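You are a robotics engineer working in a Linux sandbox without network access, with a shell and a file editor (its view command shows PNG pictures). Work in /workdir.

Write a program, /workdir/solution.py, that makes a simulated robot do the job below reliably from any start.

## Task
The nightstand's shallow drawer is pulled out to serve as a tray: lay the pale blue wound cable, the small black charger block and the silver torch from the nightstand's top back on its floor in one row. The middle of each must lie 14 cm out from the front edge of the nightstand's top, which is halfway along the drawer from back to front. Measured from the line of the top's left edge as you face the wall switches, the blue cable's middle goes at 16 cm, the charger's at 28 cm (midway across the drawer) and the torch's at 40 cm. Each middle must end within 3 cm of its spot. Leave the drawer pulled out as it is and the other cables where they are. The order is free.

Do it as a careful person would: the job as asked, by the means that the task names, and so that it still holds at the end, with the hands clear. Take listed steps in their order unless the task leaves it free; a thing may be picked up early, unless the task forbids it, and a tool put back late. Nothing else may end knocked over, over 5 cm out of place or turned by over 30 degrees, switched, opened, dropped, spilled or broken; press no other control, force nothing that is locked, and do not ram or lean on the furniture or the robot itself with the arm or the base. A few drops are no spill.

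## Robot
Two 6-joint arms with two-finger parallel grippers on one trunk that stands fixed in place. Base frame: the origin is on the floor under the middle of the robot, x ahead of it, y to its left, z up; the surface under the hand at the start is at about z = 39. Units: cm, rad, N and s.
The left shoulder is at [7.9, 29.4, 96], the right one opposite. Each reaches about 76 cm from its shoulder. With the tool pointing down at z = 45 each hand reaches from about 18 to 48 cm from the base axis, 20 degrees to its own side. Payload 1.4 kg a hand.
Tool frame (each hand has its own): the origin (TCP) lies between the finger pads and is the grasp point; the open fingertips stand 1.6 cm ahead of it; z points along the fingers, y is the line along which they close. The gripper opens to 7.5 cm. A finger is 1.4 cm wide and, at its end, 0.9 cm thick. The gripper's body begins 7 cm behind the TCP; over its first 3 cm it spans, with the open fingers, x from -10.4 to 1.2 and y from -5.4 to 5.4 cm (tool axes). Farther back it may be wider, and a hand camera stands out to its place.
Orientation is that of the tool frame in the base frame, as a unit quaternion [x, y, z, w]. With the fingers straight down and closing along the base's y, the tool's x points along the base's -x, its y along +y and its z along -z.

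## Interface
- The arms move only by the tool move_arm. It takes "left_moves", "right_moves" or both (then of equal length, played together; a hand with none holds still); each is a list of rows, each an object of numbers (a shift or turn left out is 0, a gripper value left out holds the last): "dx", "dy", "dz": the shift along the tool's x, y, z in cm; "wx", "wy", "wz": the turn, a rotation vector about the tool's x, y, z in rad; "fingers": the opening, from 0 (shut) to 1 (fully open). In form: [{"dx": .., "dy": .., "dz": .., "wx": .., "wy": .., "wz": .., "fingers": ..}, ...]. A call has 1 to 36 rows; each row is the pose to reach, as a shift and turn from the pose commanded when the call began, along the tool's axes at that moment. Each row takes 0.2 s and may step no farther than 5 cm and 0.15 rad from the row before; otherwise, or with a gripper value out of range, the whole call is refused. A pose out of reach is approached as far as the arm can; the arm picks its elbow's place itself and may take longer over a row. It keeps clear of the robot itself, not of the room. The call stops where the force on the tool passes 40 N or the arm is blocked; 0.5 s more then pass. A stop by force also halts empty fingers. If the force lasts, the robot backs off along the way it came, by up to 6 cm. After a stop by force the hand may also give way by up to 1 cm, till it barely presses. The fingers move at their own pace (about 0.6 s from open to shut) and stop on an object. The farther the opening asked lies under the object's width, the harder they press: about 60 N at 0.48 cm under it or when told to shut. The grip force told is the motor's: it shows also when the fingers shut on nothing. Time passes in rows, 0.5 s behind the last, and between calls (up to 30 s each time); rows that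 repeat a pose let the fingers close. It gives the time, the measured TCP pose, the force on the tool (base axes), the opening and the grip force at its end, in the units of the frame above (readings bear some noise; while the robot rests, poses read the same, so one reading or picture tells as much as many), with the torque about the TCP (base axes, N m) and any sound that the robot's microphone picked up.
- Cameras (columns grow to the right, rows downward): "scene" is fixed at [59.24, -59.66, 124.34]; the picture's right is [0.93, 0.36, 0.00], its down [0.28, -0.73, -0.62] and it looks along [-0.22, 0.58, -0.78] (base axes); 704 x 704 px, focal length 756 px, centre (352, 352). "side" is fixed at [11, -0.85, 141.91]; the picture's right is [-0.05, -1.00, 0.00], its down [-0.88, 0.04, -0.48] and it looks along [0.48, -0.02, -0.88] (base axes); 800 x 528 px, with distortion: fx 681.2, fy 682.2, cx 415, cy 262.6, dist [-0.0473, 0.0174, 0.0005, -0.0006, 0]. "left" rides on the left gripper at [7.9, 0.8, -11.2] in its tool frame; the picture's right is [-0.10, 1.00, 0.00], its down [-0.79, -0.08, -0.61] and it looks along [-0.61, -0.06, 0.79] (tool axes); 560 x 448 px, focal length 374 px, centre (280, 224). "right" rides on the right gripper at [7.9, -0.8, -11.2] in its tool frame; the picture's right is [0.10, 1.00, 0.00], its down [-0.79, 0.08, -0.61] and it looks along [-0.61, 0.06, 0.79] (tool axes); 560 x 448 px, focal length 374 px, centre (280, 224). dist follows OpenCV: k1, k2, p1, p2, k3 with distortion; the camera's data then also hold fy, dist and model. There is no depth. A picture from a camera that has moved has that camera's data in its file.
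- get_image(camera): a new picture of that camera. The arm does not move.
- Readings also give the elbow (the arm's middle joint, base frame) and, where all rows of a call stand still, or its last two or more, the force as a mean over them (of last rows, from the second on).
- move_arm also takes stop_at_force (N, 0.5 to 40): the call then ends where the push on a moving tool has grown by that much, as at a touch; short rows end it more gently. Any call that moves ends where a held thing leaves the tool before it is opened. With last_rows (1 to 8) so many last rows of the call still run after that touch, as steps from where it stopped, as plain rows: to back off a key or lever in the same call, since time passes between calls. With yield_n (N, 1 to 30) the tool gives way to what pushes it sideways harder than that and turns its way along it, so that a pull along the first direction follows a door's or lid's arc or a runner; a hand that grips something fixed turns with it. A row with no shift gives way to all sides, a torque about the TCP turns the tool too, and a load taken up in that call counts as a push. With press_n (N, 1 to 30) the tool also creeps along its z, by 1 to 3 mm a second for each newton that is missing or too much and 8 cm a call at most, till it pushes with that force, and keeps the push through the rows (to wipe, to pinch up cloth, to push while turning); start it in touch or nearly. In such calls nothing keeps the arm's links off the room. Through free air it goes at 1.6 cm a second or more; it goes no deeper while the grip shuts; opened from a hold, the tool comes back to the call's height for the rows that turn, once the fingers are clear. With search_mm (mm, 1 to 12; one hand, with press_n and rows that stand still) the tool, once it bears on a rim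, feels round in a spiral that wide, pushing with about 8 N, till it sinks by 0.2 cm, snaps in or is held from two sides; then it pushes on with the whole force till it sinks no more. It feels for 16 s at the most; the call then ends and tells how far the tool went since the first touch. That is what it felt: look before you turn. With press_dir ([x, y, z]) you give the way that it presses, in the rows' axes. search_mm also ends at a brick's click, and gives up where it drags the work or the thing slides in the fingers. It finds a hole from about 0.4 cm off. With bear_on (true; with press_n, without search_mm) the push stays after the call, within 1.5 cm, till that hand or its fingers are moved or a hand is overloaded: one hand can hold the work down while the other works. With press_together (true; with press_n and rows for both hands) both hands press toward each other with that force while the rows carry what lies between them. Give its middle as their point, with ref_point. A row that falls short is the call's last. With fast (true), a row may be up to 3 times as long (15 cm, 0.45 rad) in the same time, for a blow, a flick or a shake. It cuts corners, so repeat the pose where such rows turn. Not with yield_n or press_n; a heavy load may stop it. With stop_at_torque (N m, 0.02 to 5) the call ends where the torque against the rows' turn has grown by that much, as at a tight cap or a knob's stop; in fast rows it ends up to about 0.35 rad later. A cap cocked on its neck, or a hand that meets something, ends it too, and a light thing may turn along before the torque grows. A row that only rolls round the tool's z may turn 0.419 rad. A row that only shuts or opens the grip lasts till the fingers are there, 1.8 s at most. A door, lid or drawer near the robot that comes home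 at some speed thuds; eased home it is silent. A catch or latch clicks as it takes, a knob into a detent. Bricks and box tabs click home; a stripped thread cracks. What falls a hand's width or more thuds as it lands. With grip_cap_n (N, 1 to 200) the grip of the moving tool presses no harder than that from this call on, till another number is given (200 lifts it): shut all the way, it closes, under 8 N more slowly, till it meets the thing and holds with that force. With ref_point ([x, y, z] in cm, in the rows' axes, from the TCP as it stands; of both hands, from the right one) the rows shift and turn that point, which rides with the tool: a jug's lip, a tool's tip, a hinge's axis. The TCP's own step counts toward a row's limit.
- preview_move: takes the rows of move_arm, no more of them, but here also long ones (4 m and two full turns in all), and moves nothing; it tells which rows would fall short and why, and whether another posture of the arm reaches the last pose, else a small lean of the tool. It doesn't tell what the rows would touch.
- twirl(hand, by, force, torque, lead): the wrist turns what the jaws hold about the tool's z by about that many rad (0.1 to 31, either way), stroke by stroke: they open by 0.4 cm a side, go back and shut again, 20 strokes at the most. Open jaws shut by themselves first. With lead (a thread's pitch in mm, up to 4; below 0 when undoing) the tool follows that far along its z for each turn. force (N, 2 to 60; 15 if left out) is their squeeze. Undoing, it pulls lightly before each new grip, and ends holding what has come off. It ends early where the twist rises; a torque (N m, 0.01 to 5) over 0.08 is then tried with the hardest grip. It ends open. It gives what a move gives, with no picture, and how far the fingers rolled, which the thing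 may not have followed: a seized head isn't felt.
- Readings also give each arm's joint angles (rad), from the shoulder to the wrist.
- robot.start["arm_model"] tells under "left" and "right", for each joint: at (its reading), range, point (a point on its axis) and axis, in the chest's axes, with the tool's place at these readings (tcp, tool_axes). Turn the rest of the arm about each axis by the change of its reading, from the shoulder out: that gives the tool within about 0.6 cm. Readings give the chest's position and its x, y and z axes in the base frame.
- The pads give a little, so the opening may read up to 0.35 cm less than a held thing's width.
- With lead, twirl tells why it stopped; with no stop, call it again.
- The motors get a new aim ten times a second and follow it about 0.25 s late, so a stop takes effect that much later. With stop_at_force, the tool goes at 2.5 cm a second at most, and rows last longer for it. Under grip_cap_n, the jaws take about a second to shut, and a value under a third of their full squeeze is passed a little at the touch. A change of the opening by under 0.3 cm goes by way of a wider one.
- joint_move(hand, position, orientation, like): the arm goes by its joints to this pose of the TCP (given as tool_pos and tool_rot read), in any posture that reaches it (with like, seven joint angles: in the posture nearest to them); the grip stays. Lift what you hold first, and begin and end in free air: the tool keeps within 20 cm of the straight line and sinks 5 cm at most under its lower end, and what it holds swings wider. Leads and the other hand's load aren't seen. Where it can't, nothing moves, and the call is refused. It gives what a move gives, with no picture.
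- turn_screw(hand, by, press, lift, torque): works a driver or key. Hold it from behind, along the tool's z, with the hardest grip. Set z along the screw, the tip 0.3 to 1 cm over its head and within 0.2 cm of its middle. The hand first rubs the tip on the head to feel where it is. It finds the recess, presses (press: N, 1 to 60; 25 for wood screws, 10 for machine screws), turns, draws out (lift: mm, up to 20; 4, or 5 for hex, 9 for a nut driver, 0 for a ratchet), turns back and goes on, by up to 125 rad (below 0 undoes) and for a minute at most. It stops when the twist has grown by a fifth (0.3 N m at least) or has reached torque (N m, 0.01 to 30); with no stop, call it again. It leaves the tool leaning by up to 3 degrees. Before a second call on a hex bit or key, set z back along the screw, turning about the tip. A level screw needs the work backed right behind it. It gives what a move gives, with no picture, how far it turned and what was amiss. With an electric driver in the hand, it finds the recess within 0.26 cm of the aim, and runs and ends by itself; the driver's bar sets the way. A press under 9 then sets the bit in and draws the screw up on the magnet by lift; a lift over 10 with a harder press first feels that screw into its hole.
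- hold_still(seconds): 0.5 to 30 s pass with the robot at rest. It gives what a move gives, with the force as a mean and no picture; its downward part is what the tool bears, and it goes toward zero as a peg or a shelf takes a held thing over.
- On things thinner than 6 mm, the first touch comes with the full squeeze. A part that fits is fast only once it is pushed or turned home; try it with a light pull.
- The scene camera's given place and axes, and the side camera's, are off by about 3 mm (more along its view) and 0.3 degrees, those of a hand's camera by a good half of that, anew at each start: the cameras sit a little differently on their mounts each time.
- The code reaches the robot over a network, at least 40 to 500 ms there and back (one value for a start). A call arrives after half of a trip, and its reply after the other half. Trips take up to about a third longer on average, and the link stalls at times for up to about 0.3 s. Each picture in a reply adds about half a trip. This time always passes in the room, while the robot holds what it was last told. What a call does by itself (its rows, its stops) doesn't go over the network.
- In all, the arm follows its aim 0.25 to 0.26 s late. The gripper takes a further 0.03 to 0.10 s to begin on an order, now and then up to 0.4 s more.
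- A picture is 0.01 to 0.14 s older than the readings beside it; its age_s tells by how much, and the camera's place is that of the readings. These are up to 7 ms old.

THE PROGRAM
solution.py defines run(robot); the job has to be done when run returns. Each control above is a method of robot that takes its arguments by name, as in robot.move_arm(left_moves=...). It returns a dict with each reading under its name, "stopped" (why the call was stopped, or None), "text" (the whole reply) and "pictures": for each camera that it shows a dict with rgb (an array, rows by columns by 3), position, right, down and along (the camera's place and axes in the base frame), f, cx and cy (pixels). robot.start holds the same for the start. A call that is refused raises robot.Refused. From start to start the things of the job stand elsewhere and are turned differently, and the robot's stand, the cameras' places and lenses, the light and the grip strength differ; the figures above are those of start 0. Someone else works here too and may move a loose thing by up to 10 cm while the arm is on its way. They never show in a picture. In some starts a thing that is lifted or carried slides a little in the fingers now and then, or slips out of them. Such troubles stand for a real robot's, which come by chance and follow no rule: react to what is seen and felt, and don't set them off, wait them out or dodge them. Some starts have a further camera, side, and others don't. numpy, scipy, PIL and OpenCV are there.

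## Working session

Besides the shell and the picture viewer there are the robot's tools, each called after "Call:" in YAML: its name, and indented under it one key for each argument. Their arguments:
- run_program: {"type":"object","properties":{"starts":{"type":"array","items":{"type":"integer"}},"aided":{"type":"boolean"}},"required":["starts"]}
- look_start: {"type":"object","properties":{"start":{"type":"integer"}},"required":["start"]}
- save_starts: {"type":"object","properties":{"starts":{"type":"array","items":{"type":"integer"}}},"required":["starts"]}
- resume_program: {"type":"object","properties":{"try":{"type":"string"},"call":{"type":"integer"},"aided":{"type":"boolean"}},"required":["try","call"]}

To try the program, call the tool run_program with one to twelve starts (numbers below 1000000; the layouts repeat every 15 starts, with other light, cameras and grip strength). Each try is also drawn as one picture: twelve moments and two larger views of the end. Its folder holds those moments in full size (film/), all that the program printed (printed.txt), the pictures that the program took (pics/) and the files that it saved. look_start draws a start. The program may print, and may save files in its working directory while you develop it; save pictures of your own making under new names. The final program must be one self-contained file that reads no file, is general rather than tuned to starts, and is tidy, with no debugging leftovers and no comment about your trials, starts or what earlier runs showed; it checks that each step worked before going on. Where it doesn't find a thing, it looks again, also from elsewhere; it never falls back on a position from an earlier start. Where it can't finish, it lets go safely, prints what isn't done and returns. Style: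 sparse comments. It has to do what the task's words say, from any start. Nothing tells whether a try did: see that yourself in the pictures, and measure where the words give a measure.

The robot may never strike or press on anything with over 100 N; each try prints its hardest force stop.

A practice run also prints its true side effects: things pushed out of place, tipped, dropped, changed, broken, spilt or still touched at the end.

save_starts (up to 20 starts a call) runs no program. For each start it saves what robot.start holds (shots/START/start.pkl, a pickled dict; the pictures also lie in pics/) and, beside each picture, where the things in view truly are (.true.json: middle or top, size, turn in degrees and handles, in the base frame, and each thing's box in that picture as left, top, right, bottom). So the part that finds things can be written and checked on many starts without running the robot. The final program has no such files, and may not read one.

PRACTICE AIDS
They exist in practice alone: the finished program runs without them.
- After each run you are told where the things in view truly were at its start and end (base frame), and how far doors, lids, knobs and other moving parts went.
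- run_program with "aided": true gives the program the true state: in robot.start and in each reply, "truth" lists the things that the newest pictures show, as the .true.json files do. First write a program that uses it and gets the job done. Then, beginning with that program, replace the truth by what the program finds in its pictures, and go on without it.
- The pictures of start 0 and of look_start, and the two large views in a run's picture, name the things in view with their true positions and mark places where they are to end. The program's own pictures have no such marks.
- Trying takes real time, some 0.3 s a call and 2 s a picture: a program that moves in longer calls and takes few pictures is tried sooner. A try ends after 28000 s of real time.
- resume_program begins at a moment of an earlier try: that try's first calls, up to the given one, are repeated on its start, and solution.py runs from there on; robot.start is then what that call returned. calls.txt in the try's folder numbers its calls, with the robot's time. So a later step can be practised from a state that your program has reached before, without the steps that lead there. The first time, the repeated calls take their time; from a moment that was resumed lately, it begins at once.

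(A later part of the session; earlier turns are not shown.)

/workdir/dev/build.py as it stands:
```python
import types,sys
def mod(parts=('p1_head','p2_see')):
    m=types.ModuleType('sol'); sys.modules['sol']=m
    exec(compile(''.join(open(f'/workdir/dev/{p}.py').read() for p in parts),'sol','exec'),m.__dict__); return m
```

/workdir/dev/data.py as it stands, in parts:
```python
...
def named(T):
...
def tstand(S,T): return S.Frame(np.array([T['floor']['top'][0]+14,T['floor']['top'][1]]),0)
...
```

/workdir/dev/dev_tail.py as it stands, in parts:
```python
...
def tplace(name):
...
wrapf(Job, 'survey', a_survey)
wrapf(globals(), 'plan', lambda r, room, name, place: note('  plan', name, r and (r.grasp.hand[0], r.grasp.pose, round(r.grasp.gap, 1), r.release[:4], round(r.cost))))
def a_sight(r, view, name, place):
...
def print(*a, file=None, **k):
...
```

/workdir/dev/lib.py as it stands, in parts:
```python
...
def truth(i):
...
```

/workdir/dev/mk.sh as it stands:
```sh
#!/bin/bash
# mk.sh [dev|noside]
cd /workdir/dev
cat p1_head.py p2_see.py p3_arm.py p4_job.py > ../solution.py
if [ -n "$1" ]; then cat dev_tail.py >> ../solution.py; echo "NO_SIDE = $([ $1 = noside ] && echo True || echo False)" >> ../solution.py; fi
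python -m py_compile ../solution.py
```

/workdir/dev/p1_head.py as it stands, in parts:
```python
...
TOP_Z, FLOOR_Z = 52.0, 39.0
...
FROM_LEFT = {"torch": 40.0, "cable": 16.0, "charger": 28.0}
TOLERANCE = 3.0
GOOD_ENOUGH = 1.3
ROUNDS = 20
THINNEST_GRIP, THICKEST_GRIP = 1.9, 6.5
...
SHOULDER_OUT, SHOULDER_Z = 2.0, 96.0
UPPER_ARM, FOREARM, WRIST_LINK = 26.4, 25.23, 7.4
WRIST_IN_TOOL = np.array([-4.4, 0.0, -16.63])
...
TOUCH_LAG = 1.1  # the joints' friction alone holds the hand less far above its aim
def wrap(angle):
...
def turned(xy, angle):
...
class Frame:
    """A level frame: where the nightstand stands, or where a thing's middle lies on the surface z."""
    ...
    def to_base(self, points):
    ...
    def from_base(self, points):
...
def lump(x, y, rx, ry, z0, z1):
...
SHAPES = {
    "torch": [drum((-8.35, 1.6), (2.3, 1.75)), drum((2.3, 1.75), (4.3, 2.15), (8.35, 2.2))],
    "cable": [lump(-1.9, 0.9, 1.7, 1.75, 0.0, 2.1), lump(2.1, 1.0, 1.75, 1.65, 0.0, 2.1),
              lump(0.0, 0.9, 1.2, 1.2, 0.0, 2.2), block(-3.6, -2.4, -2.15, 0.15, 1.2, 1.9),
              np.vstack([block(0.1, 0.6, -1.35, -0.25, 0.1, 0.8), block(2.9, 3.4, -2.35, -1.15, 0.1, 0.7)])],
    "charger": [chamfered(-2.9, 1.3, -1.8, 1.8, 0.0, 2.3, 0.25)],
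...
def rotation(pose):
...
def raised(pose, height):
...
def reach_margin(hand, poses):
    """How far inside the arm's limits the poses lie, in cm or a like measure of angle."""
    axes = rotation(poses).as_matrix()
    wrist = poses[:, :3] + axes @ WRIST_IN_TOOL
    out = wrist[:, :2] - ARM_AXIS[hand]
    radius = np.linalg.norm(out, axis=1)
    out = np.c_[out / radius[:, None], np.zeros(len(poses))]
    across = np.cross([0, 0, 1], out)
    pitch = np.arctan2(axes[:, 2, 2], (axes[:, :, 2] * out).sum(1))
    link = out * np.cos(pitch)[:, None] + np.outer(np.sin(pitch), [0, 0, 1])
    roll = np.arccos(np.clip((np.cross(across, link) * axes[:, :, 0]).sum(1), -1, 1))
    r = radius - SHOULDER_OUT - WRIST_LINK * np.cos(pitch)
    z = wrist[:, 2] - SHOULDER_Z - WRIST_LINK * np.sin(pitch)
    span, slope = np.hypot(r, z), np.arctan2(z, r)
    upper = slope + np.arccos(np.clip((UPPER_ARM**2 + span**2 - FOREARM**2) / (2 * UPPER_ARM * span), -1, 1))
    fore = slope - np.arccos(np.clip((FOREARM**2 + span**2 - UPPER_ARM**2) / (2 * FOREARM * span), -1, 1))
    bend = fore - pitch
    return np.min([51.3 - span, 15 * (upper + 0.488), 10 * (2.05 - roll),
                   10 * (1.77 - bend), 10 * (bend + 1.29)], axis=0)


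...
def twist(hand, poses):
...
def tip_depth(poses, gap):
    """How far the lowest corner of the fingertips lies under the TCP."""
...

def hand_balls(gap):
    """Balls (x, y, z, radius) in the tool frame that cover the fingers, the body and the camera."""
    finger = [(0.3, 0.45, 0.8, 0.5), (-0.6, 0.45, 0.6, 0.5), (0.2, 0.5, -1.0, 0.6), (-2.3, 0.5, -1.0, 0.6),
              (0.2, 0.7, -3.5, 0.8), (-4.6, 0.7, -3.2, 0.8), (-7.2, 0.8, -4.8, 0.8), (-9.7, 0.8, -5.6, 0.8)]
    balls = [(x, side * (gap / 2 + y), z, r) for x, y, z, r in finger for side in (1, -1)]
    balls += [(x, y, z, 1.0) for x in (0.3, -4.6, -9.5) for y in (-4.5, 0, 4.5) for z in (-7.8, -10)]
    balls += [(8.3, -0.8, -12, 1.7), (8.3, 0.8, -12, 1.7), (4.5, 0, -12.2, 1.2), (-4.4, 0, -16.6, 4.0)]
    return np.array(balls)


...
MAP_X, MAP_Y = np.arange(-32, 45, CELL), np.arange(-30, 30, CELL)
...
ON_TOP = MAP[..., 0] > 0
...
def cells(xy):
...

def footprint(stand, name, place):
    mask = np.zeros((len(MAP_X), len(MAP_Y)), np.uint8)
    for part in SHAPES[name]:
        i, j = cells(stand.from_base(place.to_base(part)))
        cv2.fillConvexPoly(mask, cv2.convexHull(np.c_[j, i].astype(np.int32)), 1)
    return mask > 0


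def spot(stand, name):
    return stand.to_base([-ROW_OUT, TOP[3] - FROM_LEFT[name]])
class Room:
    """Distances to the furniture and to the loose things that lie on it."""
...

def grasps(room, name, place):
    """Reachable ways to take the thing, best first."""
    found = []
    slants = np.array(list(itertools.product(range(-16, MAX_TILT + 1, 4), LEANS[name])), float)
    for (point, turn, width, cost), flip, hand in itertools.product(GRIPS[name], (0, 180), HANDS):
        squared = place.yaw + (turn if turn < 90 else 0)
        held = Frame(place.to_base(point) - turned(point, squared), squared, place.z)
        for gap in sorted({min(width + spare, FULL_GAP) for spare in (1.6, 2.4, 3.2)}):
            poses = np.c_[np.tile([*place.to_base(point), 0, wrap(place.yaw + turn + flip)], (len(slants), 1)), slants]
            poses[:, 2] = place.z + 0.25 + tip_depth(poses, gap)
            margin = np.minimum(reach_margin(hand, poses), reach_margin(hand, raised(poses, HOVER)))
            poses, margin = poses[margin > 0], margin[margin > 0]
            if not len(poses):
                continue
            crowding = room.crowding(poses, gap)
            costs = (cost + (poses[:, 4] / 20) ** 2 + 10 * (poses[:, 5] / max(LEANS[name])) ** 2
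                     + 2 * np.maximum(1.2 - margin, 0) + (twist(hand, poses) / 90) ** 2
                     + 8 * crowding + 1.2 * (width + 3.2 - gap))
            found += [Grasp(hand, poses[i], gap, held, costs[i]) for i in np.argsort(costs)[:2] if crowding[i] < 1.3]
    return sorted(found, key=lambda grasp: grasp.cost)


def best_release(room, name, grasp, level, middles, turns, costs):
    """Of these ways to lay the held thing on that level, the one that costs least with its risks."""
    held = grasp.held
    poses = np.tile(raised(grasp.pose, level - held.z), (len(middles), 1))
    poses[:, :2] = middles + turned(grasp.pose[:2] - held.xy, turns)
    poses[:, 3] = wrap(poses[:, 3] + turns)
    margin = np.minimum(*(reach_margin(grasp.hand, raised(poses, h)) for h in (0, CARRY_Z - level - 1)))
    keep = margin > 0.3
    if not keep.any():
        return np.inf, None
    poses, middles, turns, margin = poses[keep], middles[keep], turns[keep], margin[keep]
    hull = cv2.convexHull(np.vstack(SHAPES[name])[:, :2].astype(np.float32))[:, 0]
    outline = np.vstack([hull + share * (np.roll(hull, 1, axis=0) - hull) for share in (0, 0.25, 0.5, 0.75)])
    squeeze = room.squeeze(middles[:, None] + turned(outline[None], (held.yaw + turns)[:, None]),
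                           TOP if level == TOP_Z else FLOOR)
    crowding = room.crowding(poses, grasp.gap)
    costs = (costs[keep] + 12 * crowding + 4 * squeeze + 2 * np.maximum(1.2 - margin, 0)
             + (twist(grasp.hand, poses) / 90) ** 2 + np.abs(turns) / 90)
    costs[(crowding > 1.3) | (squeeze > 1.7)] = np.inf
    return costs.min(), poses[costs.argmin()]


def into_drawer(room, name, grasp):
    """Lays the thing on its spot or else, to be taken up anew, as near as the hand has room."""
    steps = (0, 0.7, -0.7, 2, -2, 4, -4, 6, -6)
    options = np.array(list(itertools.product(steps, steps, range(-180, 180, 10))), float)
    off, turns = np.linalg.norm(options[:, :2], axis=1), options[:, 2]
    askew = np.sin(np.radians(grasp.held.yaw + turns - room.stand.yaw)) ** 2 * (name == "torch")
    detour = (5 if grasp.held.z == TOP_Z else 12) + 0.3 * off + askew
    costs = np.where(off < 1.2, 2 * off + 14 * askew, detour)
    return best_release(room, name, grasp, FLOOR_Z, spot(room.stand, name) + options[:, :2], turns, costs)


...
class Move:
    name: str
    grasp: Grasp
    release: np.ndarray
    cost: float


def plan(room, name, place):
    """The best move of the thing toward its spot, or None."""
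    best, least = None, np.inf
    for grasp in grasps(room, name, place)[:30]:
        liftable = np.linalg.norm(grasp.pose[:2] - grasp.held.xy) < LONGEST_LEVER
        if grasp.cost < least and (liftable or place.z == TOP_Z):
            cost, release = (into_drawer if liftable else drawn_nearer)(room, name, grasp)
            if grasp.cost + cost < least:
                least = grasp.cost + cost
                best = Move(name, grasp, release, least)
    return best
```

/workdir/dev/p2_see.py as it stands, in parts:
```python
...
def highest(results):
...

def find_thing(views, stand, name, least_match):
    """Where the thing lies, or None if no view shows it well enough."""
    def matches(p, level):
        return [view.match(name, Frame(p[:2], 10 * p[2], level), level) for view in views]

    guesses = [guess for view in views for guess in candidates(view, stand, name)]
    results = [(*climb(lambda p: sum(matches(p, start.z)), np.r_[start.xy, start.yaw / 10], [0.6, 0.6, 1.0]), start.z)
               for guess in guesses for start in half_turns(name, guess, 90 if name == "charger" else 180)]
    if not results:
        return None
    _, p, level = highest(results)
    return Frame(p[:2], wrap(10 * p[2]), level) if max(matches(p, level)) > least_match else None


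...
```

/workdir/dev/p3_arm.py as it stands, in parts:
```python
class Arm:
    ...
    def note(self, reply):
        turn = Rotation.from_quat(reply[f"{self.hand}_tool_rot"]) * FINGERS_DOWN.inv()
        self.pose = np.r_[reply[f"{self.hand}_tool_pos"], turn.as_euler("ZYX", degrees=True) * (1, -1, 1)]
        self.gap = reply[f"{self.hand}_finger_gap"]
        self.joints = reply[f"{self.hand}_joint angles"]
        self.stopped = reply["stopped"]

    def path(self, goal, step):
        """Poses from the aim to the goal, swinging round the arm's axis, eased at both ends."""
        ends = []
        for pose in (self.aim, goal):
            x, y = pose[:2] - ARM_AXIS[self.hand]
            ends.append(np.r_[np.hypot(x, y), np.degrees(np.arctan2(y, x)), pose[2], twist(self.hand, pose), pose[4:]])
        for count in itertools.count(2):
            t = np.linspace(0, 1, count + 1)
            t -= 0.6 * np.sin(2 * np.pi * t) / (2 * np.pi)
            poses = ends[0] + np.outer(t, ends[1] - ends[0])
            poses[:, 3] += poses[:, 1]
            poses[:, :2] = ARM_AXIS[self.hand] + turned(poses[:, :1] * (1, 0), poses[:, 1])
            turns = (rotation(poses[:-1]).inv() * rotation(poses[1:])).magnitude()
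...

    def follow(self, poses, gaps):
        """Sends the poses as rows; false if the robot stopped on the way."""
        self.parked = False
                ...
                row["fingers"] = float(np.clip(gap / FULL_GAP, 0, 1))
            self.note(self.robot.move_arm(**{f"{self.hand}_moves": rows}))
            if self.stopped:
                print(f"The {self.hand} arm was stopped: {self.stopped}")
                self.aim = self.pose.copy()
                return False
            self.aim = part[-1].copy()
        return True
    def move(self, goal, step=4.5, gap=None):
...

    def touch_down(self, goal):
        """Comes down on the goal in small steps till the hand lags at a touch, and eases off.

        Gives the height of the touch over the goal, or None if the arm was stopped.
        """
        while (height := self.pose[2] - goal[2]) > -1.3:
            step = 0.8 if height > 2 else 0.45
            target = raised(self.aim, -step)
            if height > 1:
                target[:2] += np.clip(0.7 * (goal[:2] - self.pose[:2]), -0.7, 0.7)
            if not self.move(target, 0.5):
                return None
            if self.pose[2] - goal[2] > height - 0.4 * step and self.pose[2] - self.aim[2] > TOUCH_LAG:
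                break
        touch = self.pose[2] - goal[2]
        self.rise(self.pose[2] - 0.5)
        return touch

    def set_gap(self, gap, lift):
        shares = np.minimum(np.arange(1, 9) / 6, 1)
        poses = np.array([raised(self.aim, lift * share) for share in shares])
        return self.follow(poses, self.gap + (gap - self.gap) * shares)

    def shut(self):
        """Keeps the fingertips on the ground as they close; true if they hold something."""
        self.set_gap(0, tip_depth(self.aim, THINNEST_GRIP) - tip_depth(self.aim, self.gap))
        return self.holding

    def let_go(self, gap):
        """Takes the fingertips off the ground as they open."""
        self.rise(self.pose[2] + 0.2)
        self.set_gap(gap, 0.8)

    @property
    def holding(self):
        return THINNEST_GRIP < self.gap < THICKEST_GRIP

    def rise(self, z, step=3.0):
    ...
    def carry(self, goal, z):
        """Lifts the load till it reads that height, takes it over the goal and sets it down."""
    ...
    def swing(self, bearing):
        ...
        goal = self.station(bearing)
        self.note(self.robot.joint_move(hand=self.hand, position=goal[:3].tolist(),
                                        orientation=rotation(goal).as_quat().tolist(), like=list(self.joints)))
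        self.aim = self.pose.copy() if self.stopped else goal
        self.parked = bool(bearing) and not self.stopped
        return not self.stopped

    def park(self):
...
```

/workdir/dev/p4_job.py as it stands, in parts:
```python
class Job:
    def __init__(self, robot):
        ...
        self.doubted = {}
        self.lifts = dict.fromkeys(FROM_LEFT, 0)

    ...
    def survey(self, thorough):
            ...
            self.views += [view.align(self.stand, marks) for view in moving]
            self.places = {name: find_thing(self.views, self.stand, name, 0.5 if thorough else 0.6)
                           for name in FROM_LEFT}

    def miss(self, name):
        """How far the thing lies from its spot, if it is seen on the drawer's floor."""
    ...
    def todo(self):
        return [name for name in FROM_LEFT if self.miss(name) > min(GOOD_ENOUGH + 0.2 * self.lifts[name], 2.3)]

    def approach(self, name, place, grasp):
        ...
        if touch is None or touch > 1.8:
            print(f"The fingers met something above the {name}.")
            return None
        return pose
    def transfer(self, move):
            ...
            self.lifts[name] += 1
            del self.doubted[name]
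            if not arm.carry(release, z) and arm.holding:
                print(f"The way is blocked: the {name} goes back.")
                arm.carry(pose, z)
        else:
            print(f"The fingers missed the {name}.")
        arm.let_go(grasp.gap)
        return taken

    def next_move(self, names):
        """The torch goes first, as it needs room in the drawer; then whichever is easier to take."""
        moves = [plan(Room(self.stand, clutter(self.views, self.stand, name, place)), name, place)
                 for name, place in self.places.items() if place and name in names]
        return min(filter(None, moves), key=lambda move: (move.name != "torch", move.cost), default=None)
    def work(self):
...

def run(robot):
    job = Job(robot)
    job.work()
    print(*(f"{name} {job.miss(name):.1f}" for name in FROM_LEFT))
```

```bash
cd /workdir; cat > /tmp/pl.py <<'EOF'
import pickle, numpy as np, sys
exec(open('dev/p1_head.py').read())
np.set_printoptions(precision=1, suppress=True, linewidth=220)
print('radius vs tilt 0..52 (twist 0), floor')
T=np.arange(0,53,4)
print('    ',T*1.)
for r in range(26,56,2):
    P=np.array([[6+r,30,39,0,t,0] for t in T],float); P[:,2]+=0.25+tip_depth(P,6)
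    print(r, reach_margin('left',P))
print('twist 40')
for r in range(34,54,4):
    P=np.array([[6+r,30,39,40,t,0] for t in T],float); P[:,2]+=0.25+tip_depth(P,6)
    print(r, reach_margin('left',P))
for e in (47,52,57):
    print(e,[round(float(np.hypot(e-14-6,dy)),1) for dy in (13,18,23,25,30)])
EOF
python /tmp/pl.py; cat dev/tplan.py
```

```text
radius vs tilt 0..52 (twist 0), floor
     [ 0.  4.  8. 12. 16. 20. 24. 28. 32. 36. 40. 44. 48. 52.]
26 [ 3.9  4.1  4.2  4.2  4.   3.7  3.2  2.7  2.1  1.3  0.5 -0.3 -1.2 -2.2]
28 [ 3.7  4.   4.2  4.2  4.1  3.9  3.5  3.1  2.5  1.8  1.   0.2 -0.7 -1.6]
30 [ 3.4  3.8  4.1  4.2  4.2  4.   3.7  3.3  2.8  2.2  1.4  0.7 -0.2 -1.1]
32 [ 2.9  3.5  3.9  4.1  4.1  4.1  3.8  3.5  3.   2.5  1.8  1.   0.2 -0.7]
34 [ 2.3  3.1  3.6  3.9  4.   4.   3.9  3.6  3.2  2.7  2.1  1.4  0.6 -0.3]
36 [1.4 2.4 3.1 3.5 3.8 3.9 3.8 3.6 3.2 2.8 2.2 1.6 0.8 0. ]
38 [-0.2  1.5  2.4  3.   3.4  3.6  3.6  3.5  3.2  2.8  2.3  1.7  1.   0.2]
40 [-2.2 -0.2  1.4  2.3  2.9  3.2  3.3  3.3  3.1  2.8  2.3  1.8  1.1  0.4]
42 [-2.9 -2.1 -0.4  1.3  2.1  2.6  2.9  3.   2.9  2.6  2.2  1.7  1.1  0.4]
44 [-4.6 -3.  -2.  -0.9  1.   1.8  2.3  2.5  2.5  2.3  2.   1.6  1.   0.4]
46 [-6.2 -4.7 -3.2 -1.9 -2.2  0.5  1.4  1.8  1.9  1.9  1.7  1.3  0.8  0.2]
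48 [-7.9 -6.3 -4.8 -3.4 -2.  -2.2 -0.2  0.7  1.1  1.3  1.1  0.9  0.4 -0.1]
50 [-9.6 -8.  -6.5 -5.1 -3.7 -2.4 -2.2 -1.7 -0.2  0.3  0.4  0.2 -0.1 -0.7]
52 [-11.4  -9.8  -8.2  -6.7  -5.4  -4.1  -2.9  -2.3  -2.7  -1.9  -1.   -0.9  -1.1  -1.5]
54 [-13.1 -11.5  -9.9  -8.4  -7.   -5.7  -4.5  -3.4  -2.5  -2.8  -3.2  -3.7  -3.4  -3.4]
twist 40
34 [2.6 3.2 3.6 3.9 4.  4.1 4.  3.8 3.5 3.2 2.8 2.3 1.7 1.1]
38 [0.7 1.8 2.5 3.  3.4 3.5 3.6 3.5 3.4 3.1 2.8 2.3 1.8 1.2]
42 [-2.2 -2.2 -0.   1.2  2.   2.4  2.7  2.8  2.8  2.6  2.4  2.   1.5  1. ]
46 [-5.4 -4.2 -2.9 -1.9 -2.1 -0.3  0.7  1.2  1.4  1.5  1.4  1.1  0.7  0.2]
50 [-8.8 -7.5 -6.3 -5.1 -4.1 -3.1 -2.2 -2.2 -2.5 -1.9 -1.1 -1.  -1.2 -1.6]
47 [30.0, 32.4, 35.5, 36.8, 40.4]
52 [34.5, 36.7, 39.4, 40.6, 43.9]
57 [39.2, 41.1, 43.6, 44.7, 47.6]
from data import *
import build,time; S=build.mod(); 
def room_for(stand,T,name,V,place):
    return S.Room(stand,S.clutter(V,stand,name,place))
ims=[]
for i in range(15):
    St=lib.load(i); T=named(lib.truth(i)); stand=tstand(S,T)
    print('start',i,stand.xy,'cams',np.round(St['pictures']['scene']['position']),np.round(St['pictures']['side']['position']))
    other=np.zeros(S.ON_TOP.shape,bool)
    T['dark']=dict(centre=[*stand.to_base([-5.2,-17.9]),40.1],size=[10.2,3.5,2.2],yaw=-90)
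    for n in ('white','dark','small plug','wide plug'):
        if n in T:
            t=T[n]; S.SHAPES['_']=[S.lump(0,0,t['size'][0]/2,t['size'][1]/2,0,1)]; other|=S.footprint(stand,'_',tplace(S,n,t)); del S.SHAPES['_']
    P={n:tplace(S,n,T[n]) for n in S.SHAPES}
    for name in ('torch','cable','charger'):
        for k in range(3):
            place=P[name]; t=time.time(); m=other.copy()
            for n in P:
                if n!=name: m|=S.footprint(stand,n,P[n])
            room=S.Room(stand,m); p=S.plan(room,name,place)
            if p is None: print('  ',name,'NO PLAN'); break
            g,rel=p; turn=S.wrap(rel[3]-g.pose[3]); xy=rel[:2]-S.turned(g.pose[:2]-g.held.xy,turn)
            P[name]=S.Frame(xy,g.held.yaw+turn,39.); off=xy-S.spot(stand,name)
            print('  ',name[:5],g.hand[0],g.pose[3:].round(),'sq',round(g.held.yaw-place.yaw),'gap %.1f c %.1f rel %.1f'%(g.gap,g.cost,S.best_release(room,name,g)[0]),'yaw',round(S.wrap(P[name].yaw)),off.round(1))
            if np.linalg.norm(off)<1.2: break
```

```bash
cd /workdir/dev; mkdir -p old; cp p?_*.py old/; python - <<'EOF'
import re
def sub(f, a, b):
    s=open(f).read(); assert s.count(a)==1, (f, a, s.count(a)); open(f,'w').write(s.replace(a,b))
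f='p1_head.py'
sub(f,"TOLERANCE = 3.0\nGOOD_ENOUGH = 1.3\n","GOOD_ENOUGH, SURELY_WITHIN = 1.7, 2.5  # of the 3 cm allowed, the rest is left for errors of sight\n")
sub(f,"UPPER_ARM, FOREARM","SHOULDER_STOP = 1.99  # rad; the sagging arm meets its stop before the reading does\nUPPER_ARM, FOREARM")
sub(f,"15 * (upper + 0.488)","15 * (upper + 0.46)")
sub(f,"""def hand_balls(gap):""","""def strain(hand, poses, margin):
    return 3 * np.maximum(1.6 - margin, 0) + (twist(hand, poses) / 90) ** 2


def hand_balls(gap):""")
sub(f,'''def footprint(stand, name, place):
    mask = np.zeros((len(MAP_X), len(MAP_Y)), np.uint8)
    for part in SHAPES[name]:
        i, j = cells(stand.from_base(place.to_base(part)))
        cv2.fillConvexPoly(mask, cv2.convexHull(np.c_[j, i].astype(np.int32)), 1)
    return mask > 0


''','')
sub(f,'''def grasps(room, name, place):
    """Reachable ways to take the thing, best first."""
    found = []
''','''def grasps(room, name, place, failed):
    """Reachable ways to take the thing, best first; poses like those that failed come later."""
    found = []
    waist = np.vstack(SHAPES[name])[:, 2].mean()
''')
sub(f,'''            poses = np.c_[np.tile([*place.to_base(point), 0, wrap(place.yaw + turn + flip)], (len(slants), 1)), slants]
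            poses[:, 2] = place.z + 0.25 + tip_depth(poses, gap)
''','''            poses = np.c_[np.tile([*place.to_base(point), 0, heading], (len(slants), 1)), slants]
            heights = 0.25 + tip_depth(poses, gap)
            poses[:, 2] = place.z + heights
            poses[:, :2] -= np.outer((heights - waist) * np.tan(np.radians(poses[:, 4])), turned((1, 0), heading))
''')
sub(f,'''        squared = place.yaw + (turn if turn < 90 else 0)
''','''        heading, squared = wrap(place.yaw + turn + flip), place.yaw + (turn if turn < 90 else 0)
''')
sub(f,'''                     + 2 * np.maximum(1.2 - margin, 0) + (twist(hand, poses) / 90) ** 2
                     + 8 * crowding + 1.2 * (width + 3.2 - gap))
''','''                     + strain(hand, poses, margin) + 8 * crowding + 1.5 * (width + 3.2 - gap) ** 2)
            for pose in failed:
                costs += 6 * np.exp(-((wrap(poses - pose) / (2, 2, 2, 20, 8, 10)) ** 2).sum(1))
''')
sub(f,'''    costs = (costs[keep] + 12 * crowding + 4 * squeeze + 2 * np.maximum(1.2 - margin, 0)
             + (twist(grasp.hand, poses) / 90) ** 2 + np.abs(turns) / 90)
''','''    costs = costs[keep] + 12 * crowding + 4 * squeeze + strain(grasp.hand, poses, margin) + np.abs(turns) / 90
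''')
sub(f,'''    options = np.array(list(itertools.product(steps, steps, range(-180, 180, 10))), float)
''','''    options = np.array(list(itertools.product(steps, (*steps, 8, -8), range(-180, 180, 10))), float)
''')
sub(f,"+ 0.3 * off + askew","+ 0.3 * off + 0.8 * np.maximum(options[:, 0], 0) + askew")
sub(f,"def plan(room, name, place):","def plan(room, name, place, failed):")
sub(f,"grasps(room, name, place)[:30]","grasps(room, name, place, failed)[:30]")
sub(f,"""    release: np.ndarray
    cost: float
""","""    release: np.ndarray
    cost: float

    @property
    def final_yaw(self):
        return self.grasp.held.yaw + self.release[3] - self.grasp.pose[3]
""")

f='p2_see.py'
sub(f,'''def find_thing(views, stand, name, least_match):
    """Where the thing lies, or None if no view shows it well enough."""
''','''def find_thing(views, stand, name, least_match, likely_yaw=None):
    """Where the thing lies, or None if no view shows it well enough."""
''')
sub(f,'''    _, p, level = highest(results)
''','''    if likely_yaw is not None:
        results = [(score + 0.03 * len(views) * (abs(wrap(10 * p[2] - likely_yaw)) < 45), p, level)
                   for score, p, level in results]
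    _, p, level = highest(results)
''')

f='p3_arm.py'
s=open(f).read()
a=s.index('    def touch_down'); b=s.index('    @property')
s=s[:a]+'''    def touch_down(self, goal):
        """Comes down on the goal in small steps till the hand stops sinking, and eases off.

        Gives the height of the touch over the goal, or None if the arm was stopped.
        """
        height, sinking = self.pose[2] - goal[2], False
        while height > -1.3 and self.joints[1] < SHOULDER_STOP:
            step = 0.7 if height > 2.2 else 0.33
            target = raised(self.aim, -step)
            if height > 2.0:
                target[:2] += np.clip(0.7 * (goal[:2] - self.pose[:2]), -0.7, 0.7)
            if not self.move(target, 0.5):
                return None
            sunk = height - (self.pose[2] - goal[2])
            height -= max(sunk, 0)
            if sunk < 0.4 * step and (sinking and height < 1.3 or self.pose[2] - self.aim[2] > TOUCH_LAG):
                break
            sinking = sinking or sunk > 0.6 * step
        self.rise(goal[2] + height + 0.1)
        return height

    def set_gap(self, gap, lift):
        shares = np.minimum(np.arange(1, 9) / 6, 1)
        poses = np.array([raised(self.aim, lift * share) for share in shares])
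        return self.follow(poses, self.gap + (gap - self.gap) * shares)

    def shut(self):
        """Keeps the fingertips near the ground as they close; true if they hold something."""
        self.set_gap(0, tip_depth(self.aim, THINNEST_GRIP) - tip_depth(self.aim, self.gap) - 0.3)
        return self.holding

    def let_go(self, gap):
        """Takes the fingertips off the ground as they open."""
        self.set_gap(gap, 0.8)

'''+s[b:]
open(f,'w').write(s)
sub(f,'''    def path(self, goal, step):''','''    def command(self, control, **arguments):
        """Gives the robot a call for this arm; false if it was refused or stopped."""
        try:
            reply = control(**arguments)
        except self.robot.Refused as refusal:
            print(f"A move of the {self.hand} arm was refused: {refusal}")
            return False
        self.note(reply)
        if reply["stopped"]:
            print(f"The {self.hand} arm was stopped: {reply['stopped']}")
            self.aim = self.pose.copy()
        return not reply["stopped"]

    def path(self, goal, step):''')
sub(f,'''        self.stopped = reply["stopped"]
''','')
sub(f,'''            self.note(self.robot.move_arm(**{f"{self.hand}_moves": rows}))
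            if self.stopped:
                print(f"The {self.hand} arm was stopped: {self.stopped}")
                self.aim = self.pose.copy()
                return False
''','''            if not self.command(self.robot.move_arm, **{f"{self.hand}_moves": rows}):
                return False
''')
sub(f,'''        self.note(self.robot.joint_move(hand=self.hand, position=goal[:3].tolist(),
                                        orientation=rotation(goal).as_quat().tolist(), like=list(self.joints)))
        self.aim = self.pose.copy() if self.stopped else goal
        self.parked = bool(bearing) and not self.stopped
        return not self.stopped
''','''        arrived = self.command(self.robot.joint_move, hand=self.hand, position=goal[:3].tolist(),
                               orientation=rotation(goal).as_quat().tolist(), like=list(self.joints))
        if arrived:
            self.aim = goal
        self.parked = arrived and bearing != 0
        return arrived
''')

f='p4_job.py'
sub(f,'''        self.lifts = dict''','''        self.yaws = {}
        self.failed = {name: [] for name in FROM_LEFT}
        self.lifts = dict''')
sub(f,'''            self.places = {name: find_thing(self.views, self.stand, name, 0.5 if thorough else 0.6)
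                           for name in FROM_LEFT}
''','''            self.places = {name: find_thing(self.views, self.stand, name, 0.5 if thorough else 0.6, self.yaws.get(name))
                           for name in FROM_LEFT}
''')
sub(f,"min(GOOD_ENOUGH + 0.2 * self.lifts[name], 2.3)]","min(GOOD_ENOUGH + 0.2 * self.lifts[name], SURELY_WITHIN)]")
sub(f,'''            print(f"The fingers met something above the {name}.")
''','''            print(f"The hand met something above the {name}.")
            self.failed[name].append(grasp.pose)
''')
sub(f,'''            del self.doubted[name]
            if not arm.carry(release, z) and arm.holding:
                print(f"The way is blocked: the {name} goes back.")
                arm.carry(pose, z)
        else:
            print(f"The fingers missed the {name}.")
''','''            del self.doubted[name]
            self.yaws.pop(name, None)
            if arm.carry(release, z):
                self.yaws[name] = move.final_yaw
            elif arm.holding:
                print(f"The way is blocked: the {name} goes back.")
                if not arm.carry(pose, z) and arm.holding:
                    arm.touch_down(raised(arm.aim, FLOOR_Z - arm.aim[2]))
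        else:
            print(f"The fingers missed the {name}.")
            self.failed[name].append(grasp.pose)
''')
sub(f,"name, place)), name, place)\n","name, place)), name, place,\n                      self.failed[name])\n")
s=open(f).read()
s=s[:s.index('def run(robot)')]+'''def run(robot):
    job = Job(robot)
    job.work()
    for name in FROM_LEFT:
        if not job.places.get(name):
            print(f"Not done: the {name} was not found.")
        elif job.miss(name) == np.inf:
            print(f"Not done: the {name} still lies on the top.")
        else:
            verdict = "Done" if job.miss(name) <= SURELY_WITHIN else "Not done"
            print(f"{verdict}: the {name} lies {job.miss(name):.1f} cm from its spot.")
'''
open(f,'w').write(s)
sub('dev_tail.py',"lambda r, room, name, place: note","lambda r, room, name, place, failed: note")
EOF
./mk.sh dev
cat > tplan.py <<'EOF'
from data import *
import build,time,cv2,sys; S=build.mod(); 
def footprint(stand, name, place):
    mask = np.zeros(S.ON_TOP.shape, np.uint8)
    for part in S.SHAPES[name]:
        i, j = S.cells(stand.from_base(place.to_base(part)))
        cv2.fillConvexPoly(mask, cv2.convexHull(np.c_[j, i].astype(np.int32)), 1)
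    return cv2.dilate(mask,np.ones((3,3),np.uint8)) > 0
def scene(i):
    T=named(lib.truth(i)); stand=tstand(S,T)
    other=np.zeros(S.ON_TOP.shape,bool)
    T['dark']=dict(centre=[*stand.to_base([-5.2,-17.9]),40.1],size=[10.2,3.5,2.2],yaw=-90)
    for n in ('white','dark','small plug','wide plug'):
        if n in T:
            t=T[n]; S.SHAPES['_']=[S.lump(0,0,t['size'][0]/2,t['size'][1]/2,0,1)]; other|=footprint(stand,'_',tplace(S,n,t)); del S.SHAPES['_']
    return stand,other,{n:tplace(S,n,T[n]) for n in S.SHAPES}
def solve(stand,other,P,name,out):
    for k in range(4):
        place=P[name]; m=other.copy()
        for n in P:
            if n!=name: m|=footprint(stand,n,P[n])
        room=S.Room(stand,m); p=S.plan(room,name,place,[])
        if p is None: out.append(f'{name[:5]} NO PLAN'); return False
        g,rel=p.grasp,p.release; turn=S.wrap(rel[3]-g.pose[3]); xy=rel[:2]-S.turned(g.pose[:2]-g.held.xy,turn)
        P[name]=S.Frame(xy,g.held.yaw+turn,52. if rel[2]>50 else 39.); off=xy-S.spot(stand,name)
        out.append(f"{name[:3]} {g.hand[0]} h{g.pose[3]:.0f} t{g.pose[4]:.0f} l{g.pose[5]:.0f} sq{g.held.yaw-place.yaw:.0f} g{g.gap:.1f} c{g.cost:.0f}+{p.cost-g.cost:.0f} m{S.reach_margin(g.hand,rel[None])[0]:.1f} y{S.wrap(P[name].yaw):.0f}"+(f" off{off.round()}" if np.linalg.norm(off)>1.2 else ''))
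        if np.linalg.norm(off)<1.2: return True
    return False
if __name__=='__main__':
  for i in range(15):
    stand,other,P=scene(i); out=[]
    for name in ('torch','charger','cable'): solve(stand,other,P,name,out)
    print(i,stand.xy,' | '.join(out))
EOF
time python tplan.py
```

```text
0 [47. -5.] tor r h0 t32 l0 sq0 g6.6 c3+9 m2.6 y50 off[1. 6.] | tor r h50 t0 l0 sq0 g6.6 c0+4 m3.3 y30 | cha r h20 t32 l0 sq20 g7.5 c7+0 m2.8 y50 | cab l h-77 t24 l0 sq9 g7.5 c2+3 m2.9 y53
1 [47.  0.] tor r h0 t28 l0 sq0 g6.6 c2+9 m3.2 y50 off[1. 6.] | tor r h50 t0 l0 sq0 g6.6 c0+4 m3.0 y30 | cha l h0 t16 l0 sq0 g6.8 c1+0 m2.7 y-40 | cab l h13 t4 l0 sq0 g7.4 c0+0 m3.2 y13
2 [47.   5.1] tor r h0 t36 l0 sq0 g6.6 c3+9 m2.4 y60 off[0. 8.] | tor r h60 t8 l0 sq0 g6.6 c0+5 m3.2 y30 | cha l h0 t12 l0 sq0 g6.8 c0+0 m3.2 y-30 | cab l h45 t8 l0 sq0 g7.4 c1+1 m3.7 y-165
3 [47.  0.] tor r h0 t44 l7 sq0 g6.6 c7+11 m1.5 y50 off[2. 8.] | tor r h50 t4 l0 sq0 g6.6 c0+4 m3.4 y30 | cha l h0 t16 l0 sq0 g6.8 c1+0 m2.7 y-40 | cab l h28 t8 l0 sq0 g7.4 c0+0 m3.5 y8
4 [52.  0.] tor r h0 t36 l0 sq0 g6.6 c3+9 m2.5 y60 off[0. 8.] | tor r h60 t8 l0 sq0 g6.6 c0+5 m3.0 y30 | cha l h0 t28 l0 sq0 g6.8 c2+1 m2.4 y-50 | cab l h-59 t20 l4 sq18 g7.5 c5+1 m3.0 y-149
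5 [47.  5.] tor r h0 t36 l0 sq0 g6.6 c3+9 m2.4 y60 off[0. 8.] | tor r h60 t8 l0 sq0 g6.6 c0+5 m3.2 y30 | cha l h0 t20 l0 sq0 g6.0 c3+1 m3.5 y-50 | cab l h-69 t12 l0 sq9 g7.5 c1+0 m3.8 y-39
6 [52. -5.] tor r h0 t40 l0 sq0 g6.6 c4+9 m2.2 y60 off[0. 8.] | tor r h60 t4 l0 sq0 g6.6 c0+4 m3.1 y30 | cha l h0 t36 l0 sq0 g6.8 c3+1 m1.4 y-60 | cab l h-14 t28 l0 sq0 g7.4 c2+2 m1.7 y-134
7 [52.  0.] tor r h0 t40 l0 sq0 g6.6 c4+9 m2.1 y60 off[0. 8.] | tor r h60 t8 l0 sq0 g6.6 c0+5 m3.0 y30 | cha l h0 t32 l0 sq0 g6.0 c4+1 m2.3 y-50 | cab l h-52 t28 l0 sq0 g7.4 c2+2 m2.8 y-132
8 [47.  5.] tor r h0 t36 l0 sq0 g6.6 c3+9 m2.4 y60 off[0. 8.] | tor r h60 t8 l0 sq0 g6.6 c0+5 m3.2 y30 | cha l h0 t12 l0 sq0 g6.8 c0+0 m3.1 y-30 | cab l h-55 t8 l0 sq0 g7.4 c0+0 m3.7 y125
9 [52.  5.] tor r h0 t36 l0 sq0 g6.6 c3+9 m2.2 y60 off[0. 8.] | tor r h60 t16 l0 sq0 g6.6 c1+14 m3.0 y40 | cha l h0 t24 l0 sq0 g6.8 c1+1 m3.0 y-50 | cab l h-41 t24 l0 sq9 g7.5 c2+1 m3.5 y-141
10 [52.  0.] tor r h0 t44 l-7 sq0 g6.6 c7+10 m1.5 y60 off[1. 8.] | tor r h60 t12 l0 sq0 g6.6 c1+5 m3.1 y30 | cha l h0 t28 l0 sq0 g6.8 c2+1 m2.4 y-50 | cab l h-10 t20 l0 sq0 g7.4 c1+1 m3.3 y40
11 [47. -5.] tor r h0 t24 l0 sq0 g6.6 c1+8 m3.4 y50 off[0. 6.] | tor r h50 t0 l0 sq0 g6.6 c0+4 m3.3 y30 | cha l h0 t24 l0 sq0 g6.0 c3+1 m2.2 y-50 | cab l h-130 t-4 l4 sq-9 g7.5 c4+1 m1.7 y-90
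12 [52.  5.] tor r h0 t44 l7 sq0 g6.6 c6+9 m1.5 y50 off[1. 8.] | tor r h50 t16 l0 sq0 g6.6 c1+14 m3.0 y40 | cha l h0 t24 l0 sq0 g6.8 c1+1 m3.0 y-50 | cab l h-122 t-12 l4 sq-27 g7.5 c8+1 m1.8 y88
13 [52. -5.] tor r h0 t44 l0 sq0 g6.6 c6+9 m1.6 y60 off[0. 8.] | tor r h60 t4 l0 sq0 g6.6 c0+4 m3.1 y30 | cha l h0 t36 l0 sq0 g6.8 c3+1 m1.4 y-60 | cab l h0 t20 l0 sq0 g7.4 c1+1 m2.2 y-140
14 [57.  0.] tor r h0 t40 l0 sq0 g6.6 c5+9 m1.9 y60 off[0. 8.] | tor r h60 t20 l0 sq0 g6.6 c1+14 m2.6 y50 off[0. 4.] | tor r h50 t12 l0 sq0 g6.6 c0+8 m2.3 y40 | cha l h0 t40 l0 sq0 g6.0 c7+2 m1.1 y-60 | cab l h-47 t28 l4 sq36 g7.5 c13+4 m1.6 y43
real	1m34.551s
user	1m31.286s
sys	0m3.304s
```

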